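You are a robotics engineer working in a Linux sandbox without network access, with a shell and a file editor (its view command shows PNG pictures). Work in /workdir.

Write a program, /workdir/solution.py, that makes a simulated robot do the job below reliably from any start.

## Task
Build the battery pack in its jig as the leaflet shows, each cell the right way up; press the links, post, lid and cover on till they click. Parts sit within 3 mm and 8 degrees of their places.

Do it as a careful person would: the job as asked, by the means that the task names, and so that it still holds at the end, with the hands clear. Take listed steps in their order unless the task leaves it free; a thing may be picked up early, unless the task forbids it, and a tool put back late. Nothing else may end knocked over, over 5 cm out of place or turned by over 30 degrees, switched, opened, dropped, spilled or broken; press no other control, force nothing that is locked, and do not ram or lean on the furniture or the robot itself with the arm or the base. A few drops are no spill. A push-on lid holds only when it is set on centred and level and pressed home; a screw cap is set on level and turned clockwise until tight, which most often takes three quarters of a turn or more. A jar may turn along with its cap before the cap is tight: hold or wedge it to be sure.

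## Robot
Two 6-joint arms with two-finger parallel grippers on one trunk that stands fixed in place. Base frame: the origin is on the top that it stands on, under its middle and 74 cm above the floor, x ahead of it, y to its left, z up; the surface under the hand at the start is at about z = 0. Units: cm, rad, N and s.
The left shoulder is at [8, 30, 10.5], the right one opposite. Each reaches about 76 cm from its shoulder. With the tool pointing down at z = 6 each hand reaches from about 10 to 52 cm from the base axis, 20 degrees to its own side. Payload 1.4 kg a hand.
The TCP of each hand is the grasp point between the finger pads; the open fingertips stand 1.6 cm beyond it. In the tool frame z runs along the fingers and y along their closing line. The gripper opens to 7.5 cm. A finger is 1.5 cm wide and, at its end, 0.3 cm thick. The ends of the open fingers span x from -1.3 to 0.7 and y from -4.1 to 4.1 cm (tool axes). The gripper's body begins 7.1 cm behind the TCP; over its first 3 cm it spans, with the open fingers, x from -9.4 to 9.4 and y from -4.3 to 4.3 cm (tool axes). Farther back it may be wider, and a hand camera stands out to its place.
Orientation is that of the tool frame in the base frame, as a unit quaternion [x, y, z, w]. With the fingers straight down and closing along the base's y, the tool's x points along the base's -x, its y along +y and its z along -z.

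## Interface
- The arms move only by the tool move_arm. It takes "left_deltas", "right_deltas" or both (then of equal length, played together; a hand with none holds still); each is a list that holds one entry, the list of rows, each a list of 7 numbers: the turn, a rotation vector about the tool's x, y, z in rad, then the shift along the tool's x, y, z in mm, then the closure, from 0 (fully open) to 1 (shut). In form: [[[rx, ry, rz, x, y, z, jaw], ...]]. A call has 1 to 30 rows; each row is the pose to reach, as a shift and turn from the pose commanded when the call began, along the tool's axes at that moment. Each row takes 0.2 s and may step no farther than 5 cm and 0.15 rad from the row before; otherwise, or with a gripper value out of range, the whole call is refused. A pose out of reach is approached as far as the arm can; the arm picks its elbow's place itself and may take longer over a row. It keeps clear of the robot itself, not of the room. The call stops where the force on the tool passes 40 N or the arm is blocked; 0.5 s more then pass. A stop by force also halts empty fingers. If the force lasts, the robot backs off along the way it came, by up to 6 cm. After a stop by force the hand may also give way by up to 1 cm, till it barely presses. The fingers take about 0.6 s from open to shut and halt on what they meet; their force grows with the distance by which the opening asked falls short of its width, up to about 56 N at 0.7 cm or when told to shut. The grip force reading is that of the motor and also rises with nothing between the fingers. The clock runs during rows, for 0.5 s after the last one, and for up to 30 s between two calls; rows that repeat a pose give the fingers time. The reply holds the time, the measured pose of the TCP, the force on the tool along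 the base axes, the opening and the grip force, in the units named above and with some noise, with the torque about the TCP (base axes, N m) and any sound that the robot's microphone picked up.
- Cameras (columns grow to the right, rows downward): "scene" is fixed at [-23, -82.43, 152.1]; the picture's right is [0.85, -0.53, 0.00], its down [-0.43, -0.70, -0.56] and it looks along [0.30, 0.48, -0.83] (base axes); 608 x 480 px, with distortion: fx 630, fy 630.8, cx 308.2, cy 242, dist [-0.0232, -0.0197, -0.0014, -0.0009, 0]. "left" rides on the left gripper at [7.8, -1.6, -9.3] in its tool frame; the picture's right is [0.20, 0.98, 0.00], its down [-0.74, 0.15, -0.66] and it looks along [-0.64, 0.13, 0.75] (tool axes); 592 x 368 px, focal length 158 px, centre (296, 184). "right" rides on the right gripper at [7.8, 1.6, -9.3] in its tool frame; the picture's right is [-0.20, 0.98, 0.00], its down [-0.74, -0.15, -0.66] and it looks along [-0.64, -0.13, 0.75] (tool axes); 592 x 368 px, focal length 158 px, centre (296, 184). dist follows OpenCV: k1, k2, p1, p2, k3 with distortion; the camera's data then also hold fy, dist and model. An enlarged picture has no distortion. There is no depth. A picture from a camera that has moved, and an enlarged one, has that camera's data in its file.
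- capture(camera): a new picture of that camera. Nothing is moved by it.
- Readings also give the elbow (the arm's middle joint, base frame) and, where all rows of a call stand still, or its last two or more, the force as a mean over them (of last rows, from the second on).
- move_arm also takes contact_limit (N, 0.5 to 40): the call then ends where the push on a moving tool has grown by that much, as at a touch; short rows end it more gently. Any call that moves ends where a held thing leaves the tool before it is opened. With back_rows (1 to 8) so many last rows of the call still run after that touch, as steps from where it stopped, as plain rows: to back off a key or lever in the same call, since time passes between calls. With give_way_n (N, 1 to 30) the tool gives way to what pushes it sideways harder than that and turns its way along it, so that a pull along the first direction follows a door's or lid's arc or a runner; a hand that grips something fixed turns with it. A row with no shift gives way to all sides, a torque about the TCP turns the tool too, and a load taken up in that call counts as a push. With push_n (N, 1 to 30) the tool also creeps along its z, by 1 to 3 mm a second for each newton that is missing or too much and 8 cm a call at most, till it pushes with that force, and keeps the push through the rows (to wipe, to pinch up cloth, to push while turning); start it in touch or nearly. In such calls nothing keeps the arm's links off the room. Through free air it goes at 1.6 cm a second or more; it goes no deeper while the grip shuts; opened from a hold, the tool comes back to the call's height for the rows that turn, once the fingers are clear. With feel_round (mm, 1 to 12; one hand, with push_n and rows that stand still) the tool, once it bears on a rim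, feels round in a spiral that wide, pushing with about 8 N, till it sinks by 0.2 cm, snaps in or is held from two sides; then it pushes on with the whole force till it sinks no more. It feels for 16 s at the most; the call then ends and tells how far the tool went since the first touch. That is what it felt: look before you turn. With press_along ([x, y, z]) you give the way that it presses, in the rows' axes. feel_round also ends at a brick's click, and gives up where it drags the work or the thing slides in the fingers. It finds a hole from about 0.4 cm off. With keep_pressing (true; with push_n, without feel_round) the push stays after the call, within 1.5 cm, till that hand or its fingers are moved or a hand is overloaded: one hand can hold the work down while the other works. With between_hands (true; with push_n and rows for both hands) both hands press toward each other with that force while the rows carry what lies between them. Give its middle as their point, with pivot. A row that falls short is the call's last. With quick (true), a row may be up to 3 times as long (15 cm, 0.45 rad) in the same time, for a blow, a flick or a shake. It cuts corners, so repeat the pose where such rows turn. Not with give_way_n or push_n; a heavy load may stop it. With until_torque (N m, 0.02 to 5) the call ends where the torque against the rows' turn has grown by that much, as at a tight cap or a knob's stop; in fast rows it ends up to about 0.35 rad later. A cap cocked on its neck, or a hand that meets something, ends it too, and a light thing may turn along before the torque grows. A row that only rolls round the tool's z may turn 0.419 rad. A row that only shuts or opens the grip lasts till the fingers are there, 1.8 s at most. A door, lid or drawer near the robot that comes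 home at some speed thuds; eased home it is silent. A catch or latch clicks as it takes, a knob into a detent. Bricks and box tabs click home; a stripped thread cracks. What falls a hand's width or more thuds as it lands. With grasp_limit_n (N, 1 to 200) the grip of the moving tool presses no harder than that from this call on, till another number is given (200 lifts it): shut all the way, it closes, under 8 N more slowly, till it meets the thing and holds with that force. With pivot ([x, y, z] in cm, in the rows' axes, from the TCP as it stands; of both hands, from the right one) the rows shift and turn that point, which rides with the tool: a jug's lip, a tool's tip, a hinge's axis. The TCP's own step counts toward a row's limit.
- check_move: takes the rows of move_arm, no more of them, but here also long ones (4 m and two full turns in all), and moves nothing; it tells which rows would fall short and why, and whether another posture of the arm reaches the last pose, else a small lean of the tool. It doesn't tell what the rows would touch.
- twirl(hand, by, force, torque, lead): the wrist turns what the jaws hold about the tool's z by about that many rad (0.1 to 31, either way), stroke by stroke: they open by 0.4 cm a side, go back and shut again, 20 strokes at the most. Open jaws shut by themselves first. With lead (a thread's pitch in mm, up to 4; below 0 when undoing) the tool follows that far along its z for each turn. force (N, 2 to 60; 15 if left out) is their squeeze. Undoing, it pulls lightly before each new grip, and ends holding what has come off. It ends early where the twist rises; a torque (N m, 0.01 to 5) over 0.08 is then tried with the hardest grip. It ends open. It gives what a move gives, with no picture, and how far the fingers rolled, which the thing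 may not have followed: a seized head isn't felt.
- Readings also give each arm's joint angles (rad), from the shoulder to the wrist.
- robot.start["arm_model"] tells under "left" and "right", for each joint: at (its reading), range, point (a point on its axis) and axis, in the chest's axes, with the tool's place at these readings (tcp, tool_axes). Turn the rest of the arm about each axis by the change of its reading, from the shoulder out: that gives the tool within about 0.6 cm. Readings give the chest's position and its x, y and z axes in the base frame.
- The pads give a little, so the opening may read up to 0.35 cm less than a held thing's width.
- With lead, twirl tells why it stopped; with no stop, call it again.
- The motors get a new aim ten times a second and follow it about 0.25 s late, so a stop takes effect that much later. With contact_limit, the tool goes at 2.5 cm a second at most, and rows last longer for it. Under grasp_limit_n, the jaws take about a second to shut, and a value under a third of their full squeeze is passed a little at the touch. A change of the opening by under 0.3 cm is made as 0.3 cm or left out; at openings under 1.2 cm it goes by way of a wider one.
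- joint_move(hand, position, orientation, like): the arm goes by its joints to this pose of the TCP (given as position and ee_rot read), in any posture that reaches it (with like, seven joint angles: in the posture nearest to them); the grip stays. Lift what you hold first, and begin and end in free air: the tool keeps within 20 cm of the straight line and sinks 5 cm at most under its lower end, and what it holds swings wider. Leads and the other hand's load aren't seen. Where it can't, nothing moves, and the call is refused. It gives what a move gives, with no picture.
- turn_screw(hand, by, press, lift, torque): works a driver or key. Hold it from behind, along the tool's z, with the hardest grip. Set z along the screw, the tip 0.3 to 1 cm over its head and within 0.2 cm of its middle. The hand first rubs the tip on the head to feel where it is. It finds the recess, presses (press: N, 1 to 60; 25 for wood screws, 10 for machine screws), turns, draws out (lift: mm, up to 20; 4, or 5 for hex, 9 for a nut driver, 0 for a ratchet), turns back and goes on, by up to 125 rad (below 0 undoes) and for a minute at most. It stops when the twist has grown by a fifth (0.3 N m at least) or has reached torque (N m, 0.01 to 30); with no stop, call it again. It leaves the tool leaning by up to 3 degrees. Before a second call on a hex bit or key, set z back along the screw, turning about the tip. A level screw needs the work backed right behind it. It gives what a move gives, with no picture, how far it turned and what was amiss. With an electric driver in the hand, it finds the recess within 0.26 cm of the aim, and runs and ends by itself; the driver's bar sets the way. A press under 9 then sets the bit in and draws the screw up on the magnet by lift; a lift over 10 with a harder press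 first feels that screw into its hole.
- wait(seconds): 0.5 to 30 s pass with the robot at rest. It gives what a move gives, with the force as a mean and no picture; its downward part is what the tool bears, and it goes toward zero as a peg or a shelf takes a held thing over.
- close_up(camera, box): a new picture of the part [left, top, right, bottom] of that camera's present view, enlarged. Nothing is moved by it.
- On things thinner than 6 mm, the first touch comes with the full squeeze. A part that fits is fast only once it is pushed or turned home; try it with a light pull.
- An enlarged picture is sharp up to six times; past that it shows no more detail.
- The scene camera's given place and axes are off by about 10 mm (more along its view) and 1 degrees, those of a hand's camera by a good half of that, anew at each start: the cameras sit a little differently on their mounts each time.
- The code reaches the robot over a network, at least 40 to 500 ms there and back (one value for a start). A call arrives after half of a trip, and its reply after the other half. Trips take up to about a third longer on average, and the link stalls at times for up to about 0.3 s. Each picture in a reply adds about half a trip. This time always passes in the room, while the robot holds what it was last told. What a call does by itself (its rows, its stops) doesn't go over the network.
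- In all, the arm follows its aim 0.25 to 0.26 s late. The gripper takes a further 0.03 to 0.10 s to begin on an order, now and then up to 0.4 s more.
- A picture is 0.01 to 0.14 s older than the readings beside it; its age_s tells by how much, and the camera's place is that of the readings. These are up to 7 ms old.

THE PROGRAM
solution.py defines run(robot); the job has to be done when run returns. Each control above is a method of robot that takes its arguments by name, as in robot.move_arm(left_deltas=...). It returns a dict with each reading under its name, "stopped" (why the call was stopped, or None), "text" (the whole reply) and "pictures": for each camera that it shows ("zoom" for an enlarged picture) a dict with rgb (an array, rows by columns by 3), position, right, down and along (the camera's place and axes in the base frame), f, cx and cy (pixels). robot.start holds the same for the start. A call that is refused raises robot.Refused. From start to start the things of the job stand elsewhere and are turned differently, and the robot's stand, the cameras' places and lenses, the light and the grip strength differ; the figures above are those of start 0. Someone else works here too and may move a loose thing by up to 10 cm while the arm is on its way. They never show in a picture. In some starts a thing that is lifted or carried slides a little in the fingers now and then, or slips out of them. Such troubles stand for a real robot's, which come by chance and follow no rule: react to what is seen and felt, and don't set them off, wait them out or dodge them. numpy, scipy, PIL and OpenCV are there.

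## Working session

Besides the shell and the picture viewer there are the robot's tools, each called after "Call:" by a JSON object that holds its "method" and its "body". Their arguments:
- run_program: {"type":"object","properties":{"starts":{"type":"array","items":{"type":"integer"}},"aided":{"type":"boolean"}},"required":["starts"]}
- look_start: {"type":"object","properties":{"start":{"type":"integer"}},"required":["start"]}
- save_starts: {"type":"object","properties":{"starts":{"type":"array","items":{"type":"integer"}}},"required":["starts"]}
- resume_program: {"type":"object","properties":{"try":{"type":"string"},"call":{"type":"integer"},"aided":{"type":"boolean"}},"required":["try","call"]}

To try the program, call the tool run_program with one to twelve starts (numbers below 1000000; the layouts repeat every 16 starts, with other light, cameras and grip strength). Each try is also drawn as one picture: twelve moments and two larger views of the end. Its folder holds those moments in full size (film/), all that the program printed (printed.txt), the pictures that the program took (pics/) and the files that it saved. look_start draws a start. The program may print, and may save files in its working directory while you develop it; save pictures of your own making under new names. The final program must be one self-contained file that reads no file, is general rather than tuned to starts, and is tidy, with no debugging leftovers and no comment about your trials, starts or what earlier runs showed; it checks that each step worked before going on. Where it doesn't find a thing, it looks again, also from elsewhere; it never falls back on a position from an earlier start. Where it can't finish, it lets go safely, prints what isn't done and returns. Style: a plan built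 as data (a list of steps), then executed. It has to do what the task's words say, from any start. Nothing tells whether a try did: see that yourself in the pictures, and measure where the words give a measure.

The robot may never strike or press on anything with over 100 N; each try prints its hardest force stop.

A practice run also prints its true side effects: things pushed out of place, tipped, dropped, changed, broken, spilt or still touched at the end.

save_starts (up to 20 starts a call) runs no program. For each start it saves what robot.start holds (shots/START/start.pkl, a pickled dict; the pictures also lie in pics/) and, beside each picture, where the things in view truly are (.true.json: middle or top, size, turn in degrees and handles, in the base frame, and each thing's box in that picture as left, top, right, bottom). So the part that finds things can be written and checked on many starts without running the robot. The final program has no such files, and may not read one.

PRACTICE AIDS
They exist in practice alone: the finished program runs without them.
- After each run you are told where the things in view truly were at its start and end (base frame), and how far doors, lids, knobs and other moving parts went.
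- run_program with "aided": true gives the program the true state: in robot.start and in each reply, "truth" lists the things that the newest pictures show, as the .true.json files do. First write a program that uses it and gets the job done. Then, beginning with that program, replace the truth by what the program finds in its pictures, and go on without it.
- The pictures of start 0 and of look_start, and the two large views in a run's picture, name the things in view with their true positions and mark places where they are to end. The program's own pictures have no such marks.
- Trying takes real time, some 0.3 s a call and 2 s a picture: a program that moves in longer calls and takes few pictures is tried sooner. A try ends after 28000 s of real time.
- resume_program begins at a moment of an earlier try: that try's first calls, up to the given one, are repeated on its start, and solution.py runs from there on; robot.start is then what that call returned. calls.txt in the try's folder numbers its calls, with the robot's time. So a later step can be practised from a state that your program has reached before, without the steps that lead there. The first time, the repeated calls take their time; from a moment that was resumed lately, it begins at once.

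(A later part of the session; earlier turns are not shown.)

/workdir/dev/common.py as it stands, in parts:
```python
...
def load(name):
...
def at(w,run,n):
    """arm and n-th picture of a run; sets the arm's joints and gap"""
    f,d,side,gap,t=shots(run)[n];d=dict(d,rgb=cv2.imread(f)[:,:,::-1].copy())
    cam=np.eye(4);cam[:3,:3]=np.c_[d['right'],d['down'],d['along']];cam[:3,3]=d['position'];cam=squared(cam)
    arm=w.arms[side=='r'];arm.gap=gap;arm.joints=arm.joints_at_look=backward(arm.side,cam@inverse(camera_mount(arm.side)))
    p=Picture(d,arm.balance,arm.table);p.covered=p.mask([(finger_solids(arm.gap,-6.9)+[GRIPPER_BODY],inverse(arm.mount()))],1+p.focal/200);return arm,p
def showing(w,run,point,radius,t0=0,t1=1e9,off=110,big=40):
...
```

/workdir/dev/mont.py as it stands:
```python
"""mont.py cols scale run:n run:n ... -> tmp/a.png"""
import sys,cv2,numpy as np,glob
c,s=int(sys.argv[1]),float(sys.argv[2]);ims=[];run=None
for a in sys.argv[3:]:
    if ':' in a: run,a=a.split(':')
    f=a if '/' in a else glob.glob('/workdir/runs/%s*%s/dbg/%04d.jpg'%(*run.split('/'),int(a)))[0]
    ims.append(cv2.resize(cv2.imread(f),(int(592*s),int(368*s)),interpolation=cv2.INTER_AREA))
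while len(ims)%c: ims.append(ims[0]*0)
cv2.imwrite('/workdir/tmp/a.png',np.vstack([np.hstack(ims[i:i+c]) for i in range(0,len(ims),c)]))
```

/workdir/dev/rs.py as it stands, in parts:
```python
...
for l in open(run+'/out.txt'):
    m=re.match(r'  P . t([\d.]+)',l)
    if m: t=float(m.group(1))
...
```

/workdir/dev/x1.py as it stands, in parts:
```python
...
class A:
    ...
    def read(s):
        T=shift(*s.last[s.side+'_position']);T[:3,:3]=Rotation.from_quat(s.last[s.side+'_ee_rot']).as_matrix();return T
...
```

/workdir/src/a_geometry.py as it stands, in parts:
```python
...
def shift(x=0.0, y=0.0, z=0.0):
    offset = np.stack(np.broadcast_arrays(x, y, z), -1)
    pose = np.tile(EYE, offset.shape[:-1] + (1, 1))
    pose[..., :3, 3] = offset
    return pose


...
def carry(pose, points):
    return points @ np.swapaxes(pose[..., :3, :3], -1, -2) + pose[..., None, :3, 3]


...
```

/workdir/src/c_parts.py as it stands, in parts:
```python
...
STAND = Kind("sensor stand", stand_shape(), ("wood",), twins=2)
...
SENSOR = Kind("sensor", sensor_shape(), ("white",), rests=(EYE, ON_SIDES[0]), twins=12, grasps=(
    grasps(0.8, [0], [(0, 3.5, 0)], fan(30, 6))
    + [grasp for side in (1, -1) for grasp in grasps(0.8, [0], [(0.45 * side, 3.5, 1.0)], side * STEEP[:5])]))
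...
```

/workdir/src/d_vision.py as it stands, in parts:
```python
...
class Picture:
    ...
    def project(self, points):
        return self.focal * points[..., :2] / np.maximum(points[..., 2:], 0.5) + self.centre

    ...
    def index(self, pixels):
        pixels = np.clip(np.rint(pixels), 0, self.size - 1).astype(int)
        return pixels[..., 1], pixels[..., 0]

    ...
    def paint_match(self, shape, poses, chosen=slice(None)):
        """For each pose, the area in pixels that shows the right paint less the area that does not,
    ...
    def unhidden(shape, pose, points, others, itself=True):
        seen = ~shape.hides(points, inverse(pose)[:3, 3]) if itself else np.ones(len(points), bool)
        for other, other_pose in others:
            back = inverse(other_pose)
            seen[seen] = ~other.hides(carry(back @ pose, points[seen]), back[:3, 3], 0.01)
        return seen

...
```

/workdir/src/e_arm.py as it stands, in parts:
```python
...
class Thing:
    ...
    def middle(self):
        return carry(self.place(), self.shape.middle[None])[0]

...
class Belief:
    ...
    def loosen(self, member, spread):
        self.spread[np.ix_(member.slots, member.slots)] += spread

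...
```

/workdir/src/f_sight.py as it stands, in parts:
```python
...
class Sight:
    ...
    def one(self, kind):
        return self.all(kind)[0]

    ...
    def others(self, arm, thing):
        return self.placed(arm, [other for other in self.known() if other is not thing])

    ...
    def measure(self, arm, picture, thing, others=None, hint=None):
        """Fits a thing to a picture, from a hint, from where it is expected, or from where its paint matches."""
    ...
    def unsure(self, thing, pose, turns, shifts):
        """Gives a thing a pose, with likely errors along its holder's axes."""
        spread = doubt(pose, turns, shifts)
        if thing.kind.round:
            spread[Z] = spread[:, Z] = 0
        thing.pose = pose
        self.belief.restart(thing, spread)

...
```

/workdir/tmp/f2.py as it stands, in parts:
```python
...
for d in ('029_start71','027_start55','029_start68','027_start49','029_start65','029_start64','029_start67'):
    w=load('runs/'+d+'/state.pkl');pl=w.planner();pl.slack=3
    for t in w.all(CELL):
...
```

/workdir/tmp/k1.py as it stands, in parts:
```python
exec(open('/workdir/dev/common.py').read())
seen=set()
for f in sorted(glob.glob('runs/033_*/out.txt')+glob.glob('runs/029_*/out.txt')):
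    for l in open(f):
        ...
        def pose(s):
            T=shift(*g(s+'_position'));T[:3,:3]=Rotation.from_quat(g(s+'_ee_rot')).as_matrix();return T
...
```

```bash
cd /workdir && grep -n "NEXT_MOVE\|TROUBLE\|RECOVER\|ACCOMPLISH\|askew OK\|VIEW" runs/033_start73/out.txt | sed -n '/plus-up cell 1/,/plus-up cell 5 /p' | cut -c1-200; echo; awk '/ACCOMPLISH link 2/{f=1} /ACCOMPLISH link 3/{f=0} f' runs/033_start66/out.txt | grep -v "^  M.* \(jig\|rack\|sensor stand\)" | cut -c1-170 | head -30
```

```text
235:ACCOMPLISH plus-up cell 1 ============================== cpu 5.9/71
236:NEXT_MOVE right cell (18.62 -14.27 0.00 y-41.7 t0.1) w2.2 tool [ 18.53 -14.3    4.7 ] tilt 6  drop 0.00 final False cpu 0.2/71
243:VIEW missing  cpu 1.8/73
250:RECOVER 1
260:  M 132 r cell e0.77 p0.57 askew OK (18.77 -13.93 0.98 y63.0 t89.8) step [ -1.39 -20.56  -0.02  -3.59   0.43   1.48]
261:  M 133 r cell e0.75 p0.56 askew OK (18.75 -13.96 1.06 y63.0 t90.6) step [-0.06 -0.82 -0.    0.82 -0.06 -0.39]
266:VIEW missing  cpu 4.0/78
267:NEXT_MOVE right cell (40.31 -26.96 -0.01 y7.7 t0.1) w2.2 tool [ 40.32 -26.96   4.69] tilt 0  drop 0.00 final False cpu 0.2/78
272:VIEW missing  cpu 1.6/80
279:NEXT_MOVE right cell (40.42 -27.04 2.80 y-22.8 t0.2) w2.2 tool [ 31.06 -29.83   5.48] tilt 0 (31.04 -29.89 0.68 y-82.8 t0.2) drop 0.00 final True cpu 0.1/81
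299:ACCOMPLISH plus-up cell 2 ============================== cpu 13.0/84
300:NEXT_MOVE right cell (34.57 -6.86 0.30 y-23.9 t0.1) w2.2 tool [34.69 -7.03  4.98] tilt 12  drop 0.00 final False cpu 0.2/84
306:VIEW missing  cpu 1.2/86
313:NEXT_MOVE right cell (34.56 -6.82 3.22 y-53.5 t0.5) w2.2 tool [ 28.81 -33.09   7.19] tilt 13 (28.80 -32.92 0.65 y-82.8 t0.2) drop 1.80 final True cpu 0.1/87
332:ACCOMPLISH plus-up cell 3 ============================== cpu 5.3/89
333:NEXT_MOVE right cell (36.98 7.50 -0.00 y5.8 t0.0) w2.2 tool [36.79  7.59  4.68] tilt 12  drop 0.00 final False cpu 0.2/89
342:VIEW missing  cpu 1.9/92
349:RECOVER 2
353:NEXT_MOVE right cell (36.98 7.54 -0.00 y5.8 t0.1) w2.2 tool [37.1   7.37  4.68] tilt 12  drop 0.00 final False cpu 0.2/93
358:VIEW missing  cpu 1.2/94
359:NEXT_MOVE right cell (42.27 14.45 0.00 y12.8 t0.0) w2.2 tool [41.69 14.32  4.51] tilt 36  drop 0.00 final False cpu 0.1/94
361:VIEW missing  cpu 0.2/95
366:RECOVER 3
370:NEXT_MOVE right cell (42.31 14.61 0.01 y12.8 t0.0) w2.2 tool [41.88 14.21  4.52] tilt 36  drop 0.00 final False cpu 0.2/96
372:VIEW missing  cpu 0.3/96
379:NEXT_MOVE right cell (42.41 14.41 3.02 y42.5 t0.5) w2.2 tool [ 31.63 -34.82   7.06] tilt 36 (31.70 -35.26 0.66 y-82.7 t0.2) drop 1.80 final True cpu 0.1/97
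405:ACCOMPLISH plus-up cell 4 ============================== cpu 10.5/100
406:NEXT_MOVE left cell (18.77 -13.95 1.12 y62.9 t90.1) w2.2 tool [ 20.76 -10.06   1.85] tilt 42  drop 0.00 final False cpu 5.2/105
412:VIEW missing  cpu 1.6/107
420:NEXT_MOVE left cell (18.75 -13.87 3.89 y61.9 t90.0) w2.2 tool [21.88  3.12  4.33] tilt 48 (21.50 2.50 0.00 y0.0 t0.0) drop 0.00 final False cpu 7.0/115
428:NEXT_MOVE right cell (21.50 2.50 -0.00 y60.0 t0.0) w2.2 tool [21.41  2.55  4.69] tilt 6  drop 0.00 final False cpu 0.2/116
434:VIEW missing  cpu 0.7/117
441:NEXT_MOVE right cell (21.93 2.40 2.80 y149.9 t0.1) w2.2 tool [ 29.5  -38.39   5.46] tilt 7 (29.49 -38.28 0.72 y-82.8 t0.1) drop 0.00 final True cpu 0.1/118
466:ACCOMPLISH plus-up cell 5 ============================== cpu 21.3/121

ACCOMPLISH link 2 ============================== cpu 4.7/116
NEXT_MOVE right link (47.87 -43.42 -0.00 y-39.9 t0.1) w1.6 tool [ 47.73 -43.31   1.98] tilt 10  drop 0.00 final False cpu 0.1/116
  P r t706.0 n37 [ 47.6  -43.26   8.76] off [-0.53  2.41 -6.1 ] c F [ 1.  0. -1.] g2.20 
  P r t707.0 n1 [ 47.59 -43.25   8.86] off [ 0.17  2.22 -3.64] c F [4. 0. 1.] g3.12 
  M 201 r link e1.00 p0.67 OK (47.86 -43.41 0.11 y-40.0 t0.2) step [-0.03 -0.24 -0.04 -0.07  0.07  1.14]
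VIEW missing  cpu 0.9/117
  M 202 r link e1.00 p0.67 OK (47.83 -43.38 0.04 y-40.0 t0.1) step [-0.04 -0.1   0.02 -0.23  0.06  0.39]
  P r t709.6 n2 [ 47.82 -43.17   5.21] off [1.17 1.05 2.17] w F [ 3. -1.  1.] g3.12 
  P r t711.9 n6 [ 47.61 -43.37   2.04] off [-0.87 -1.01  0.43] w F [-0.  0.  1.] g3.12 
  P r t713.0 n1 [ 47.59 -43.36   1.97] off [1.99 0.35 6.56] c F [-1.  0.  0.] g0.00 
  P r t714.0 n1 [ 47.6  -43.33   1.94] off [2.   0.64 6.24] c F [0. 0. 1.] g3.12 
RECOVER 1
  P l t714.8 n1 [27.92 39.13 17.18] off [-1.12 -0.46 -0.3 ] c F [-0. -1. -0.] g2.80 
  P r t715.6 n1 [ 47.6  -43.31   1.95] off [0.01 0.21 0.1 ] c F [-1. -0. -0.] g3.12 
  P r t716.4 n1 [ 47.5  -43.33   4.88] off [-0.95 -0.23 -0.77] w F [-1. -0. -2.] g3.12 
NEXT_MOVE right link (47.83 -43.38 0.01 y-40.0 t0.0) w1.6 tool [ 47.51 -43.11   1.92] tilt 25  drop 0.00 final False cpu 0.1/118
  P r t718.6 n7 [ 47.71 -43.09   9.28] off [1.96 0.21 3.6 ] w F [ 2. -1.  1.] g3.12 
  M 203 r link e0.00 p-1.00 -- (47.83 -43.38 0.01 y-40.0 t0.0) step [ 0.  0. -0. -0.  0.  0.]
  M 204 r link e0.97 p0.69 OK (50.58 -52.08 0.03 y153.1 t0.2) step [ 0.18  0.06  1.75  0.1  -0.52  0.33]
VIEW missing  cpu 1.4/119
NEXT_MOVE right link (50.57 -52.08 0.00 y153.1 t0.0) w1.6 tool [ 50.34 -51.96   1.97] tilt 15  drop 0.00 final False cpu 0.0/119
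  P r t722.3 n6 [ 50.51 -52.12   9.21] off [ 1.68 -1.62  2.41] w F [ 1. -0.  2.] g3.12 
  M 205 r link e0.99 p0.60 OK (51.00 -52.47 0.55 y152.9 t0.9) step [ 0.06  0.92 -0.17 -5.57  1.61  5.47]
  M 206 r link e0.95 p0.61 OK (51.02 -52.49 0.51 y152.8 t0.7) step [ 0.02  0.74  3.01  4.4  -0.49  5.12]
VIEW missing  cpu 0.9/120
  M 207 r link e0.98 p0.60 OK (50.79 -52.34 0.22 y152.9 t0.4) step [-0.03  0.34 -0.01  0.93 -0.22  1.93]
  M 208 r link e0.18 p-0.05 -- (51.02 -51.85 0.01 y-5.5 t0.0) step [-0.   -0.01 -2.78  0.97  0.38  0.09]
  P r t725.1 n2 [ 50.   -52.07   4.11] off [-5.69  1.66 -9.03] w F [ 3. -1. -0.] g3.12 
  P r t726.8 n4 [ 50.77 -52.15   2.57] off [1.98 0.84 5.52] w F [ 2. -1.  0.] g3.12 
  P r t727.5 n1 [ 50.57 -52.31   1.79] off [-0.01 -0.7  -2.2 ] w F [-2.  1.  1.] g3.12 
```

```bash
cd /workdir && grep -n -B4 -A6 "NEXT_MOVE NONE" runs/033_start73/out.txt | cut -c1-200; sed -n 359,372p runs/033_start73/out.txt | cut -c1-200; ls runs/033_start73
```

```text
149-  M 101 r jig e0.50 p0.73 -- (30.20 -32.78 0.01 y-82.7 t0.2) step [ 0.02 -0.1   0.02  0.77  0.95  0.38]
150-  M 102 r base e0.81 p0.52 OK (30.17 -32.82 0.38 y-83.0 t0.4) step [-0.18 -0.19 -0.28  1.13  0.55  0.05]
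151-INSPECT base into the jig cpu 0.8/46
152-ACCOMPLISH base into the jig ============================== cpu 7.0/46
153:NEXT_MOVE NONE cpu 4.2/51
154:NEXT_MOVE NONE cpu 5.0/56
155-  P r t135.2 n1 [ 29.76 -28.63   9.62] off [-0.27  0.59 -2.62] c F [-0. -0. -2.] g0.00 
156-  P r t142.1 n30 [ 33.94 -37.03  14.99] off [ 0.83 -0.88 -1.9 ] w F [-3.  1. -2.] g0.00 
157-  M 103 r link e1.00 p0.57 OK (43.60 -34.00 0.02 y149.3 t0.0) step [ 0.02  0.01 -0.26  1.25  1.81  0.16]
158-  M 104 r link e0.98 p0.83 OK (21.33 -45.56 0.16 y81.5 t0.2) step [-0.11  0.13 -0.05 -0.11  1.73  1.47]
159-  M 105 r cell e0.84 p0.70 OK (40.36 -26.95 -0.06 y7.7 t0.1) step [-0.07  0.1  -0.   -0.31 -0.03 -0.62]
160-VIEW missing sensor cpu 2.2/58
NEXT_MOVE right cell (42.27 14.45 0.00 y12.8 t0.0) w2.2 tool [41.69 14.32  4.51] tilt 36  drop 0.00 final False cpu 0.1/94
  P r t380.6 n21 [41.61 14.43 11.54] off [-0.46  0.8  -1.53] w F [2. 2. 2.] g3.70 
VIEW missing  cpu 0.2/95
  M 163 r cell e0.78 p0.66 OK (42.34 14.66 0.11 y12.8 t0.1) step [ 0.06 -0.13  0.01  1.17  1.84  1.12]
  P r t383.0 n2 [41.53 14.34  7.43] off [-2.08 -1.36 -0.83] w F [3. 4. 1.] g3.70 
  P r t384.8 n5 [41.59 14.27  5.79] off [-1.54 -2.1  12.7 ] w F [-2. -5. -3.] g3.70 stopped in row 3 (right hand): TOUCH's line, as far along as t
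  P r t385.8 n2 [41.63 14.37  5.97] off [-1.1  -1.05 14.56] w F [-3. -3. -1.] g3.70 stopped in row 2 (right hand): TOUCH's line, as far along as t
RECOVER 3
  P l t386.7 n1 [23.76 41.59 17.57] off [ 0.11  0.2  -0.1 ] c F [-1. -1. -1.] g0.00 
  P r t387.5 n1 [41.64 14.37  5.97] off [ 0.1 -0.   0. ] c F [-2. -3. -1.] g3.70 
  P r t388.3 n1 [41.72 14.39  8.88] off [ 0.78  0.02 -3.7 ] w F [-5. -7. -3.] g3.70 
NEXT_MOVE right cell (42.31 14.61 0.01 y12.8 t0.0) w2.2 tool [41.88 14.21  4.52] tilt 36  drop 0.00 final False cpu 0.2/96
  P r t391.2 n9 [41.8  14.16 11.33] off [-0.79 -0.53 -1.91] w F [3. 4. 2.] g3.70 
VIEW missing  cpu 0.3/96
calls.txt
dbg
film
film.png
out.txt
pics
printed.txt
solution.py
state.pkl
state_00.pkl
state_01.pkl
state_02.pkl
state_03.pkl
state_04.pkl
state_05.pkl
state_06.pkl
state_07.pkl
state_08.pkl
state_09.pkl
state_10.pkl
state_11.pkl
state_12.pkl
state_13.pkl
state_14.pkl
state_15.pkl
state_16.pkl
state_17.pkl
state_18.pkl
state_hopeless0.pkl
state_hopeless1.pkl
trouble_01.pkl
trouble_02.pkl
trouble_03.pkl
trouble_04.pkl
trouble_05.pkl
truth.txt
```

```bash
cd /workdir && grep -n "sensor" runs/033_start73/out.txt | grep -v "stand" | cut -c1-170 | head -40; sed -n 160,200p runs/033_start73/out.txt | grep -v "^  M" | cut -c1-170
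```

```text
51:VIEW missing lid link link post cell cell sensor cpu 6.6/19
62:VIEW missing post cell cell sensor cpu 3.7/23
71:VIEW missing cell cell sensor cpu 3.6/27
81:VIEW missing cell cell sensor cpu 2.0/29
84:VIEW missing cell cell sensor cpu 1.8/31
86:VIEW missing cell cell sensor cpu 1.7/33
88:VIEW missing cell cell sensor cpu 0.1/33
94:  M 72 r sensor e0.20 p0.82 -- (-1.65 7.61 0.38 y-71.6 t90.0) step [-3.65 -0.05  0.01  0.18 -0.33 -2.2 ]
95:  M 73 r sensor e0.12 p0.86 -- (-0.22 3.15 0.40 y107.8 t90.0) step [-1.21 -0.    0.   -0.02 -0.51  1.27]
96:  M 74 r sensor e0.20 p0.80 -- (-1.26 3.11 0.40 y90.9 t90.0) step [-4.6  -0.02 -0.    0.03 -2.19  1.6 ]
97:VIEW missing sensor cpu 2.5/36
106:  M 82 r sensor e0.79 p0.87 OK (57.61 -47.75 0.40 y96.8 t90.0) step [-4.62  0.04 -0.01  0.   -3.16 -0.63]
107:  M 83 r sensor e0.72 p0.86 OK (57.71 -48.81 0.39 y96.2 t90.0) step [-7.28  0.02 -0.01  0.09 -5.04 -1.25]
108:  M 84 r sensor e0.68 p0.81 OK (57.09 -43.56 0.41 y-82.9 t90.0) step [-1.24 -0.03  0.01 -0.06  1.97  2.99]
160:VIEW missing sensor cpu 2.2/58
164:  M 108 r sensor e0.85 p0.30 OK (46.87 -45.61 0.28 y-1.5 t0.0) step [ 0.    0.    0.    0.13  0.03 -0.11]
166:NEXT_MOVE right sensor (46.86 -45.61 0.29 y-1.5 t0.0) w0.8 tool [ 46.87 -45.5    4.79] tilt 6  drop 0.00 final False cpu 0.1/60
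172:  M 111 r sensor e0.95 p0.45 OK (46.90 -45.68 0.29 y-1.5 t0.1) step [ 0.04  0.05  0.    0.44 -0.71 -0.02]
178:  M 112 r sensor e0.89 p-0.19 -- (46.95 -45.89 3.34 y88.1 t1.9) step [ 0.48  1.91  0.   -1.88  0.1  -0.72]
179:NEXT_MOVE right sensor (46.95 -45.88 3.34 y88.1 t1.9) w0.8 tool [ 30.28 -34.12   5.99] tilt 4 (30.28 -34.05 1.58 y-82.7 t0.1) drop 0.00 final True cpu 0.1/63
182:  M 114 r sensor e0.83 p-0.69 -- (30.38 -34.15 4.35 y-112.4 t0.0) step [ 0.3   0.19  0.   -0.33  0.06  0.44]
183:RELERR r sensor up tool [-1.3 -0.4 -0.3] base [ 0.9 -1.   0.2] baseerr [-29.4   7.6   0.3]
192:EASE sensor 0.11 in
198:  M 116 r sensor e0.93 p0.20 OK (30.31 -34.06 1.71 y-82.8 t0.5) step [-0.    0.32  0.    0.05  0.42  1.58]
199:INSPECT heat sensor into its hole cpu 0.7/65
200:ACCOMPLISH heat sensor into its hole ============================== cpu 18.6/65
VIEW missing sensor cpu 2.2/58
  P r t147.0 n6 [ 21.51 -39.92  17.24] off [-1.15  0.2   1.37] w F [ 3. -1.  2.] g0.00 
VIEW missing  cpu 1.7/60
NEXT_MOVE right sensor (46.86 -45.61 0.29 y-1.5 t0.0) w0.8 tool [ 46.87 -45.5    4.79] tilt 6  drop 0.00 final False cpu 0.1/60
  P r t157.2 n31 [ 47.   -45.48  12.09] off [-1.38 -0.4   4.27] c F [-0.  0.  0.] g0.00 
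  P r t158.2 n1 [ 47.07 -45.49  12.09] off [-1.6  -0.52  3.87] c F [ 0.  0. -0.] g2.30 
VIEW missing  cpu 1.5/62
  P r t161.3 n2 [ 46.8  -45.69   7.37] off [-0.99 -1.14 -4.14] w F [ 2. -1.  1.] g2.30 
  P r t162.9 n4 [ 46.93 -45.53   5.13] off [0.26 0.49 3.42] w F [3. 0. 0.] g2.30 
  P r t163.7 n1 [ 46.85 -45.66   4.8 ] off [-0.59 -0.83  0.17] w F [-6.  1.  0.] g2.30 
  P r t164.7 n1 [ 46.86 -45.65   4.62] off [2.31 0.39 5.87] c F [1. 1. 2.] g0.67 
  P r t166.4 n5 [ 46.9  -45.67   7.71] off [ 0.31 -0.15  0.88] w F [-1.  0. -2.] g0.67 
NEXT_MOVE right sensor (46.95 -45.88 3.34 y88.1 t1.9) w0.8 tool [ 30.28 -34.12   5.99] tilt 4 (30.28 -34.05 1.58 y-82.7 t0.1) drop 0.00 final True cpu 0.1/63
  P r t179.8 n56 [ 30.35 -34.22   8.65] off [ 1.83 -1.13  3.9 ] c F [1. 0. 1.] g0.67 
RELERR r sensor up tool [-1.3 -0.4 -0.3] base [ 0.9 -1.   0.2] baseerr [-29.4   7.6   0.3]
  P r t181.5 n1 [ 30.27 -34.1    8.36] off [-0.01  0.51  2.18] w F [ 2. -1.  1.] g0.67 
  P r t182.3 n1 [ 30.23 -34.17   7.84] off [-0.4  -0.22 -2.98] w F [-3.  1. -1.] g0.67 
  P r t183.2 n1 [ 30.37 -34.01   8.4 ] off [1.   1.34 2.53] w F [ 1. -0. -2.] g0.67 
  P r t184.1 n1 [ 30.16 -34.2    7.91] off [-1.11 -0.49 -2.33] w F [0. 0. 1.] g0.67 
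  P r t185.0 n1 [ 30.19 -33.98   7.96] off [-0.77  1.63 -1.8 ] w F [ 0. -1. -2.] g0.67 
  P r t186.4 n4 [ 30.27 -34.24   7.17] off [ 0.03 -0.95  0.05] w F [0. 1. 1.] g0.67 
  P r t187.8 n4 [ 30.33 -34.17   6.38] off [ 0.65 -0.18  0.11] w F [-1. -1.  2.] g0.67 
  P r t188.8 n2 [ 30.33 -34.15   6.03] off [ 0.58 -0.05  2.44] w F [ 1. -2.  4.] g0.67 
EASE sensor 0.11 in
  P r t189.7 n1 [ 30.3  -34.25   6.06] off [-0.31 -0.95  0.3 ] c F [ 1. -0.  0.] g0.67 
  P r t190.7 n1 [ 30.31 -34.22   6.06] off [-0.21 -0.67  0.3 ] c F [0. 0. 1.] g1.37 
  P r t192.3 n5 [ 30.46 -34.29   9.3 ] off [ 1.54 -0.75  2.33] w F [ 0. -0. -2.] g1.37 
  P r t193.1 n1 [ 30.48 -34.3   12.05] off [ 0.21 -0.05  0.55] w F [-2.  1. -2.] g1.37 
INSPECT heat sensor into its hole cpu 0.7/65
ACCOMPLISH heat sensor into its hole ============================== cpu 18.6/65
```

```bash
cd /workdir && python3 dev/mont.py 3 0.8 033/73:82 84 108 72 73 111; cat src/d_vision.py
```

```text
# ---------------------------------------------------------------- vision

# For each paint: its palest and deepest tint (log of red and of blue over green), the
# scatter of the tint, and the range of its log brightness against the table's.
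PAINTS = {
    "teal": ((-0.55, -0.07), (-1.5, -0.12), 0.07, (-2.2, 0.5)),
    "green": ((-0.45, -0.55), (-0.85, -0.8), 0.1, (-1.8, 0.5)),
    "wood": ((0.2, -0.33), (0.36, -0.7), 0.04, (-1.0, 0.7)),
    "yellow": ((0.18, -0.7), (0.27, -2.1), 0.045, (-1.3, 0.7)),
    "orange": ((0.4, -0.55), (0.68, -1.5), 0.06, (-1.2, 0.6)),
    "red": ((0.6, -0.08), (1.6, -0.25), 0.1, (-1.6, 0.4)),
    "steel": ((0.0, 0.02), (-0.04, 0.14), 0.04, (-0.9, 0.5)),
    "metal": ((0.0, 0.0), (-0.03, 0.1), 0.05, (-1.0, 1.2)),
    "white": ((0.0, 0.0), (0.05, -0.08), 0.04, (0.1, 1.2)),
    "black": ((0.0, 0.02), (-0.06, -0.03), 0.06, (-3.0, -0.2)),
    "hole": ((0.0, 0.0), (-0.6, -0.1), 0.15, (-4.0, -1.4)),
}
RANDOM = np.random.default_rng(0)


def disc(radius):
    return cv2.getStructuringElement(cv2.MORPH_ELLIPSE, (2 * int(radius) + 1,) * 2)


def tints(rgb):
    logs = np.log(cv2.GaussianBlur(rgb.astype(np.float32), (0, 0), 0.7) + 6)
    return np.dstack([logs[..., 0] - logs[..., 1], logs[..., 2] - logs[..., 1], logs.mean(2)])


def paint_distance(tint, pale, deep, spread, brightness):
    along = np.float32(deep) - np.float32(pale)
    away = tint[..., :2] - np.float32(pale)
    away -= np.clip(away @ along / (along @ along + 1e-9), 0, 1)[..., None] * along
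    outside = tint[..., 2] - np.clip(tint[..., 2], *brightness)
    return np.sqrt((away[..., 0] ** 2 + away[..., 1] ** 2) / spread ** 2 + (outside / 0.12) ** 2)


class Picture:
    """One picture of a hand camera; all poses given to it are in the camera's axes."""

    def __init__(self, data, balance, table):
        self.rgb, self.focal = data["rgb"], data["f"]
        self.centre = np.array([data["cx"], data["cy"]]) - 0.5
        self.size = np.array(self.rgb.shape[1::-1])
        self.smooth = cv2.GaussianBlur(self.rgb.astype(np.float32), (0, 0), 0.7)
        self.tint = tints(self.rgb) - np.float32(balance)
        self.off_table = paint_distance(self.tint, table * 0.85, table * 1.3, 0.04, (-1.4, 0.6))
        self.covered = np.zeros(self.rgb.shape[:2], bool)
        self.scores = {}

    def project(self, points):
        return self.focal * points[..., :2] / np.maximum(points[..., 2:], 0.5) + self.centre

    def rays(self, pixels):
        return np.c_[(pixels - self.centre) / self.focal, np.ones(len(pixels))]

    def inside(self, pixels, border=0):
        return ((pixels >= border) & (pixels <= self.size - 1 - border)).all(-1)

    def index(self, pixels):
        pixels = np.clip(np.rint(pixels), 0, self.size - 1).astype(int)
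        return pixels[..., 1], pixels[..., 0]

    def mask(self, placed, grow=0):
        """The pixels that groups of solids at their poses take up."""
        mask = np.zeros(self.rgb.shape[:2], np.uint8)
        for solids, pose in placed:
            for solid in solids:
                corners = carry(pose, solid.corners)
                if (corners[:, 2] > 1).any():
                    hull = cv2.convexHull(np.rint(self.project(corners)).astype(np.int32))
                    cv2.fillConvexPoly(mask, hull, 1)
                    cv2.polylines(mask, [hull], True, 1, 1 + 2 * int(grow))
        return mask > 0

    def without(self, placed):
        """The same picture with some more solids covered."""
        rest = copy.copy(self)
        rest.covered = self.covered | self.mask(placed)
        return rest

    def score(self, paint):
        """From 1 where a pixel shows this paint to -1 where it does not."""
        if paint not in self.scores:
            distance = paint_distance(self.tint, *PAINTS[paint])
            self.scores[paint] = np.clip(np.minimum(3, self.off_table) - distance, -1, 1)
        return self.scores[paint]

    def paint_match(self, shape, poses, chosen=slice(None)):
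        """For each pose, the area in pixels that shows the right paint less the area that does not,
        and the whole area in view. A shape's rarer paints count more."""
        spots, paints = carry(poses, shape.spots[chosen]), shape.paints[chosen]
        normals = shape.normals[chosen] @ np.swapaxes(poses[..., :3, :3], -1, -2)
        pixels = self.project(spots)
        rows, columns = self.index(pixels)
        area = np.maximum(-(spots * normals).sum(-1), 0) / np.maximum(spots[..., 2], 2) ** 3
        area *= shape.spot_area * self.focal ** 2 * (self.inside(pixels) & ~self.covered[rows, columns])
        match = whole = np.zeros(poses.shape[:-2])
        for paint in set(paints):
            some = paints == paint
            weight = area[..., some] * (1 if paint == shape.solids[0].paint else 2)
            match = match + (weight * self.score(paint)[rows[..., some], columns[..., some]]).sum(-1)
            whole = whole + weight.sum(-1)
        return match, whole

    def climb(self, shape, poses, steps, chosen=slice(None), tries=48, rounds=9):
        """Random search from each pose for the best match of paint; steps holds, for each, a matrix
        that turns unit noise into a likely nudge."""
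        count = np.arange(len(poses))
        noise = np.zeros((len(poses), 6))
        scale = 30 / max(self.paint_match(shape, poses, chosen)[1].max(), 30)
        for size in np.geomspace(1.3, 0.06, rounds):
            trial = noise[:, None] + size * RANDOM.normal(size=(len(poses), tries, 6)) * (np.arange(tries) > 0)[:, None]
            moved = poses[:, None] @ nudge(trial @ np.swapaxes(steps, 1, 2))
            match = self.paint_match(shape, moved, chosen)[0]
            best = (match * scale - 0.25 * (trial ** 2).sum(-1)).argmax(1)
            noise = trial[count, best]
        return moved[count, best], match[count, best]

    def blur(self, shape, pose, spread):
        """By how many pixels the shape's corners may be off, for this spread of its pose."""
        corners = shape.corners[::7]
        moved = self.project(carry(pose @ nudge(0.1 * np.linalg.cholesky(spread).T), corners))
        return 10 * np.sqrt((length(moved - self.project(carry(pose, corners))) ** 2).sum(0).mean())

    @staticmethod
    def unhidden(shape, pose, points, others, itself=True):
        seen = ~shape.hides(points, inverse(pose)[:3, 3]) if itself else np.ones(len(points), bool)
        for other, other_pose in others:
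            back = inverse(other_pose)
            seen[seen] = ~other.hides(carry(back @ pose, points[seen]), back[:3, 3], 0.01)
        return seen

    def outline(self, shape, pose, others, spacing=4.0):
        """Points along the shape's visible edges, with the edges' directions."""
        edges = shape.edges
        toward = inverse(pose)[:3, 3] - edges[:, :3]
        one, other = (toward * edges[:, 6:9]).sum(1) > 0, (toward * edges[:, 9:12]).sum(1) > 0
        edges = edges[(one != other) | (one & (edges[:, 12] > 0))]
        spans = length(self.project(carry(pose, edges[:, 3:6])) - self.project(carry(pose, edges[:, :3])))
        ends = np.r_[0, np.cumsum(np.minimum(spans, 1500))]
        marks = np.arange(spacing / 2, ends[-1], spacing)
        index = np.searchsorted(ends, marks) - 1
        along = edges[index, 3:6] - edges[index, :3]
        points = edges[index, :3] + ((marks - ends[index]) / np.diff(ends)[index])[:, None] * along
        pixels = self.project(carry(pose, points))
        keep = self.inside(pixels, 4) & ~self.covered[self.index(pixels)]
        keep[keep] = self.unhidden(shape, pose, points[keep], others)
        return points[keep], unit(along[keep])

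    def nearest_edges(self, pixels, across, reach):
        """How far across each pixel the likeliest edge lies, and how clear it is (0 to 1)."""
        steps = np.arange(-reach - 1, reach + 1.01, 0.5)
        lines = pixels[:, None] + steps[:, None] * across[:, None]
        along = across[:, None, ::-1] * [-1, 1]
        profile = sum(cv2.remap(self.smooth, np.float32(lines + k * along), None, cv2.INTER_LINEAR,
                                borderMode=cv2.BORDER_REPLICATE) for k in (-1.5, 0, 1.5)) / 3
        change = profile[:, 2:] - profile[:, :-2]
        grey = change.mean(2, keepdims=True)
        slope = np.sqrt(grey[..., 0] ** 2 + 2 * ((change - grey) ** 2).sum(2))
        slope *= np.clip(np.sqrt(100 / (profile[:, 1:-1].mean(2) + 1)), 1, 1.7)
        before, here, after, steps = slope[:, :-2], slope[:, 1:-1], slope[:, 2:], steps[2:-2]
        merit = ((here >= before) & (here > after)) * np.minimum(here, 25) * np.exp(-(steps / reach) ** 2)
        best = np.arange(len(pixels)), merit.argmax(1)
        bend = np.minimum(before[best] - 2 * here[best] + after[best], -1e-6)
        clarity = np.clip((here[best] - 3) / 7, 0, 1) * (merit[best] > 0)
        return steps[best[1]] + np.clip(0.25 * (before[best] - after[best]) / bend, -0.5, 0.5), clarity

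    def fit(self, shape, pose, expected, spread, others=()):
        """Draws the shape's edges onto the picture's, from a pose near by. Gives the pose, what the
        picture tells about it (an information matrix) and the share of the edges that were met."""
        prior = np.linalg.inv(spread)
        for turn, reach in enumerate((9, 7, 5, 4, 3, 2.5, 2, 2)):
            if turn % 3 == 0:
                points, along = self.outline(shape, pose, others)
            if len(points) < 12:
                return pose, np.zeros((6, 6)), 0.0
            pixels = self.project(carry(pose, points))
            across = unit(self.project(carry(pose, points + 0.01 * along)) - pixels)[:, ::-1] * [1, -1]
            distance, clarity = self.nearest_edges(pixels, across, reach)
            targets, scale = pixels + across * distance[:, None], max(0.9, reach / 2.5)
            for _ in range(3):
                seen = carry(pose, points)
                miss = ((self.project(seen) - targets) * across).sum(1)
                pull = np.c_[across, -(across * seen[:, :2]).sum(1) / seen[:, 2]] * self.focal / seen[:, 2:]
                pull = pull @ pose[:3, :3]
                slopes = np.c_[np.cross(points, pull), pull]
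                weights = 0.3 * clarity / (scale * (1 + (miss / scale) ** 2)) ** 2
                information = slopes.T @ (slopes * weights[:, None])
                push = slopes.T @ (weights * miss) + prior @ offset(expected, pose)
                pose = pose @ nudge(-np.linalg.solve(information + prior, push))
        return pose, information, float((clarity * (np.abs(miss) < 1.1)).mean())
```

View /workdir/tmp/a.png

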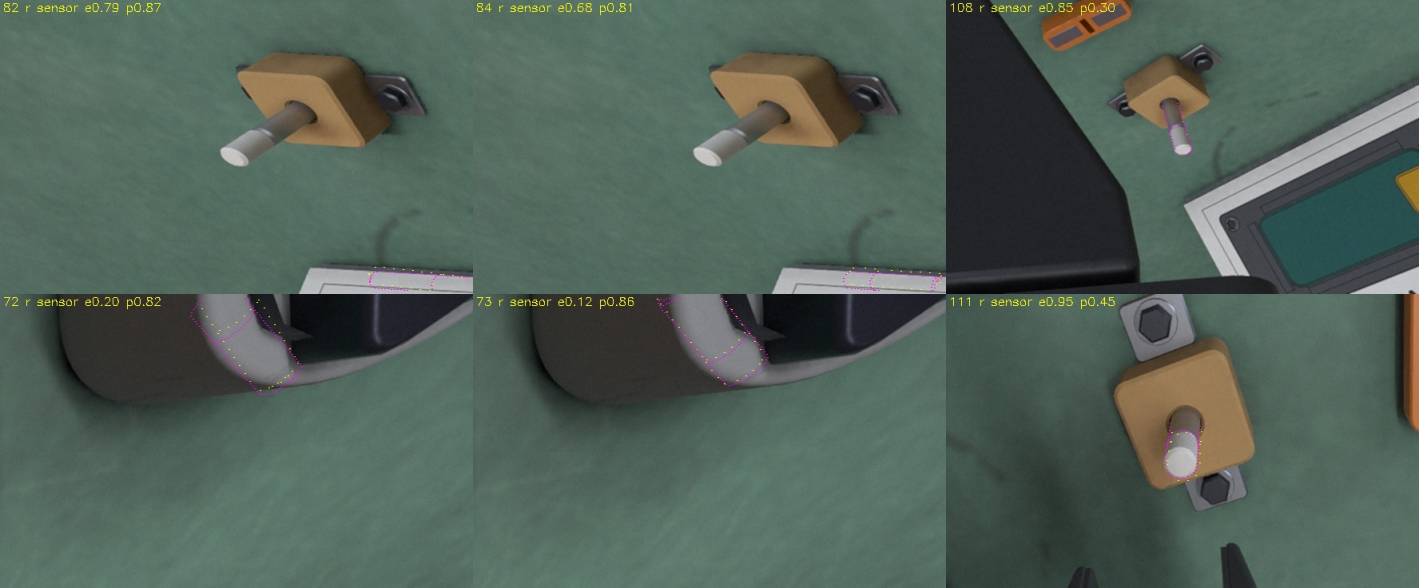

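```bash
cd /workdir && for d in runs/033_* runs/029_*; do echo $d $(awk '/^BEGIN/{exit} /^VIEW/{n++; if($0~/^VIEW missing sensor cpu/) s++} / sensor e.*OK/{ok=ok" "$6$7$11$12} END{print "views",n,"only-sensor",s+0,ok}' $d/out.txt); done | cut -c1-200
cat > tmp/k2.py <<'E'
exec(open('/workdir/dev/common.py').read())
rows=[];ims=[]
for run in sorted(glob.glob('runs/033_*')):
    w=load(run+'/state.pkl');s=w.one(SENSOR);s.pose=w.one(STAND).pose@shift(z=.3)
    t1=[float(m.group(1)) for m in re.finditer(r'  P . t([\d.]+)',open(run+'/out.txt').read().split('ACCOMPLISH base')[0])][-1]
    for n in showing(w,run,s.middle(),2.1,0,t1,off=150,big=18):
        arm,p=at(w,run,n);w.belief.loosen(s,np.diag([0,0,0,.2,.2,0])**2);si=w.measure(arm,p,s);w.unsure(s,s.pose,(.004,.004,.1),(.1,.1,.03))
        if si.edges<.6: continue
        sh=s.shape;vis=p.unhidden(sh,si.pose,sh.spots,w.others(arm,s));out=[]
        for pa in ('metal','white'):
            k=vis&(sh.paints==pa);m,wh=p.paint_match(sh,si.pose,k);t=p.tint[p.index(p.project(carry(si.pose,sh.spots[k])))]
            out.append('%s %.2f tint %s..%s'%(pa,m/max(wh,1),np.percentile(t,20,axis=0).round(2),np.percentile(t,80,axis=0).round(2)))
        print(run[-2:],n,'f%.0f e%.2f p%.2f'%(p.focal,si.edges,si.paint),*out)
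E
python3 tmp/k2.py
```

```text
runs/033_start64 views 8 only-sensor 0 p0.77OKy1.8t0.0)
runs/033_start65 views 22 only-sensor 0 p0.40OKy2.1t0.0)
runs/033_start66 views 14 only-sensor 0 p0.69OKy-12.9t0.2)
runs/033_start67 views 8 only-sensor 0 p0.72OKy-1.6t0.0)
runs/033_start68 views 9 only-sensor 0 p0.56OKy-4.9t0.1)
runs/033_start71 views 8 only-sensor 0 p0.63OKy-10.0t0.0)
runs/033_start72 views 11 only-sensor 0 p0.52OKy-12.2t0.2)
runs/033_start73 views 10 only-sensor 1 p0.87OKy96.8t90.0) p0.86OKy96.2t90.0) p0.81OKy-82.9t90.0)
runs/033_start74 views 8 only-sensor 0 p0.49OKy-4.6t0.1)
runs/033_start75 views 8 only-sensor 0 p0.62OKy3.2t0.0)
runs/033_start77 views 9 only-sensor 0 p0.73OKy-6.2t0.0)
runs/033_start78 views 8 only-sensor 0 p0.30OKy-1.4t0.0)
runs/029_start64 views 8 only-sensor 0 p0.75OKy0.7t0.0)
runs/029_start65 views 22 only-sensor 0 p0.40OKy2.3t0.0)
runs/029_start67 views 8 only-sensor 0 p0.70OKy7.2t0.0)
runs/029_start68 views 8 only-sensor 0 p0.56OKy-3.6t0.1)
runs/029_start69 views 8 only-sensor 0 p0.76OKy0.5t0.1)
runs/029_start70 views 10 only-sensor 0 p0.78OKy6.2t0.0)
runs/029_start71 views 8 only-sensor 0 p0.63OKy0.5t0.0)
runs/029_start72 views 11 only-sensor 0 p0.54OKy-6.1t0.1)
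runs/029_start73 views 10 only-sensor 1 p0.89OKy97.1t90.0) p0.85OKy-81.3t90.1) p0.84OKy-82.6t90.0)
runs/029_start74 views 8 only-sensor 0 p0.46OKy3.1t0.0)
runs/029_start75 views 8 only-sensor 0 p0.60OKy8.4t0.0)
runs/029_start77 views 11 only-sensor 0 p0.71OKy-14.4t0.2)
64 6 f954 e0.76 p0.76 metal 0.29 tint [-0.   -0.23 -0.09]..[ 0.17 -0.08  0.27] white 0.99 tint [-0.02 -0.09  0.33]..[ 0.02 -0.06  0.74]
65 4 f437 e0.85 p0.42 metal -0.59 tint [ 0.01 -0.35 -0.3 ]..[ 0.21 -0.15 -0.11] white 0.92 tint [-0.06 -0.11  0.16]..[ 0.01 -0.06  0.49]
65 5 f448 e0.78 p0.40 metal -0.61 tint [-0.   -0.35 -0.32]..[ 0.2  -0.15 -0.13] white 0.89 tint [-0.06 -0.11  0.15]..[ 0.01 -0.06  0.46]
65 7 f945 e0.89 p0.44 metal -0.62 tint [ 0.01 -0.31 -0.34]..[ 0.19 -0.15 -0.16] white 0.95 tint [-0.05 -0.11  0.1 ]..[ 0.02 -0.06  0.46]
65 12 f945 e0.91 p0.46 metal -0.57 tint [ 0.   -0.3  -0.22]..[ 0.19 -0.15 -0.06] white 0.96 tint [-0.05 -0.1   0.24]..[ 0.02 -0.06  0.55]
65 15 f938 e0.96 p0.45 metal -0.62 tint [ 0.01 -0.32 -0.3 ]..[ 0.2  -0.15 -0.11] white 0.97 tint [-0.04 -0.1   0.18]..[ 0.02 -0.06  0.5 ]
65 23 f945 e0.93 p0.42 metal -0.75 tint [ 0.07 -0.32 -0.32]..[ 0.19 -0.19 -0.13] white 0.96 tint [-0.04 -0.1   0.21]..[ 0.02 -0.06  0.5 ]
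66 6 f766 e0.92 p0.67 metal 0.07 tint [-0.04 -0.21 -0.12]..[ 0.13 -0.1   0.19] white 0.96 tint [-0.07 -0.08  0.17]..[-0.01 -0.03  0.69]
67 7 f938 e0.88 p0.71 metal 0.13 tint [-0.01 -0.25 -0.18]..[ 0.16 -0.1   0.07] white 0.99 tint [-0.02 -0.09  0.24]..[ 0.02 -0.05  0.61]
68 5 f819 e0.93 p0.55 metal -0.22 tint [-0.05 -0.21 -0.27]..[ 0.14 -0.1  -0.09] white 0.92 tint [-0.08 -0.07 -0.01]..[ 0.   -0.02  0.48]
68 40 f267 e0.76 p-0.12 metal -0.77 tint [-0.47 -0.16 -0.94]..[-0.05 -0.06 -0.2 ] white 0.24 tint [-0.13 -0.14 -0.08]..[-0.01 -0.09  0.21]
71 8 f938 e0.93 p0.63 metal -0.14 tint [ 0.01 -0.27 -0.16]..[ 0.18 -0.12  0.1 ] white 0.99 tint [-0.03 -0.11  0.21]..[ 0.03 -0.06  0.62]
72 11 f945 e0.87 p0.51 metal -0.34 tint [-0.01 -0.26 -0.31]..[ 0.16 -0.12 -0.03] white 0.92 tint [-0.05 -0.1  -0.04]..[ 0.01 -0.04  0.46]
72 32 f736 e0.92 p0.56 metal 0.05 tint [-0.11 -0.21 -0.22]..[ 0.14 -0.09  0.09] white 0.86 tint [-0.07 -0.1   0.03]..[ 0.01 -0.04  0.47]
72 56 f945 e0.89 p0.03 metal -0.63 tint [-0.   -0.26 -0.42]..[ 0.14 -0.13 -0.13] white 0.54 tint [-0.05 -0.13 -0.2 ]..[ 0.05 -0.07  0.21]
73 25 f945 e0.91 p0.25 metal -0.80 tint [ 0.03 -0.35 -0.15]..[ 0.19 -0.17  0.13] white 0.75 tint [-0.02 -0.2   0.11]..[ 0.06 -0.12  0.58]
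73 34 f945 e0.88 p0.20 metal -0.93 tint [ 0.07 -0.36 -0.25]..[ 0.2  -0.19  0.06] white 0.74 tint [-0.03 -0.19  0.05]..[ 0.06 -0.12  0.52]
73 39 f938 e0.81 p0.29 metal -0.87 tint [ 0.06 -0.37 -0.29]..[ 0.21 -0.19 -0.04] white 0.84 tint [-0.04 -0.17  0.05]..[ 0.04 -0.11  0.46]
73 76 f945 e0.86 p0.11 metal -0.88 tint [ 0.05 -0.38 -0.3 ]..[ 0.2  -0.18  0.02] white 0.59 tint [-0.01 -0.21 -0.02]..[ 0.06 -0.12  0.5 ]
74 8 f945 e0.91 p0.47 metal -0.43 tint [-0.01 -0.29 -0.37]..[ 0.17 -0.13 -0.19] white 0.92 tint [-0.04 -0.11 -0.04]..[ 0.01 -0.06  0.41]
75 9 f945 e0.94 p0.60 metal -0.07 tint [-0.04 -0.24 -0.22]..[ 0.13 -0.11 -0.04] white 0.94 tint [-0.08 -0.07  0.11]..[-0.02 -0.02  0.45]
77 11 f368 e0.76 p0.62 metal 0.38 tint [-0.09 -0.21 -0.08]..[ 0.11 -0.06  0.3 ] white 0.73 tint [-0.12 -0.09  0.15]..[-0.03 -0.02  0.73]
77 12 f938 e0.96 p0.73 metal 0.29 tint [-0.04 -0.22 -0.18]..[ 0.1  -0.07  0.22] white 0.94 tint [-0.08 -0.08  0.05]..[-0.01 -0.01  0.69]
78 9 f867 e0.97 p0.31 metal -0.96 tint [ 0.02 -0.33 -0.27]..[ 0.18 -0.21 -0.11] white 0.90 tint [-0.04 -0.15  0.07]..[ 0.02 -0.08  0.48]
78 13 f900 e0.98 p0.32 metal -0.94 tint [ 0.01 -0.32 -0.19]..[ 0.19 -0.21 -0.03] white 0.92 tint [-0.06 -0.15  0.13]..[ 0.02 -0.08  0.53]
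78 40 f938 e0.91 p0.01 metal -0.98 tint [ 0.06 -0.34 -0.29]..[ 0.18 -0.22  0.02] white 0.59 tint [-0.05 -0.17 -0.08]..[ 0.05 -0.08  0.53]
```

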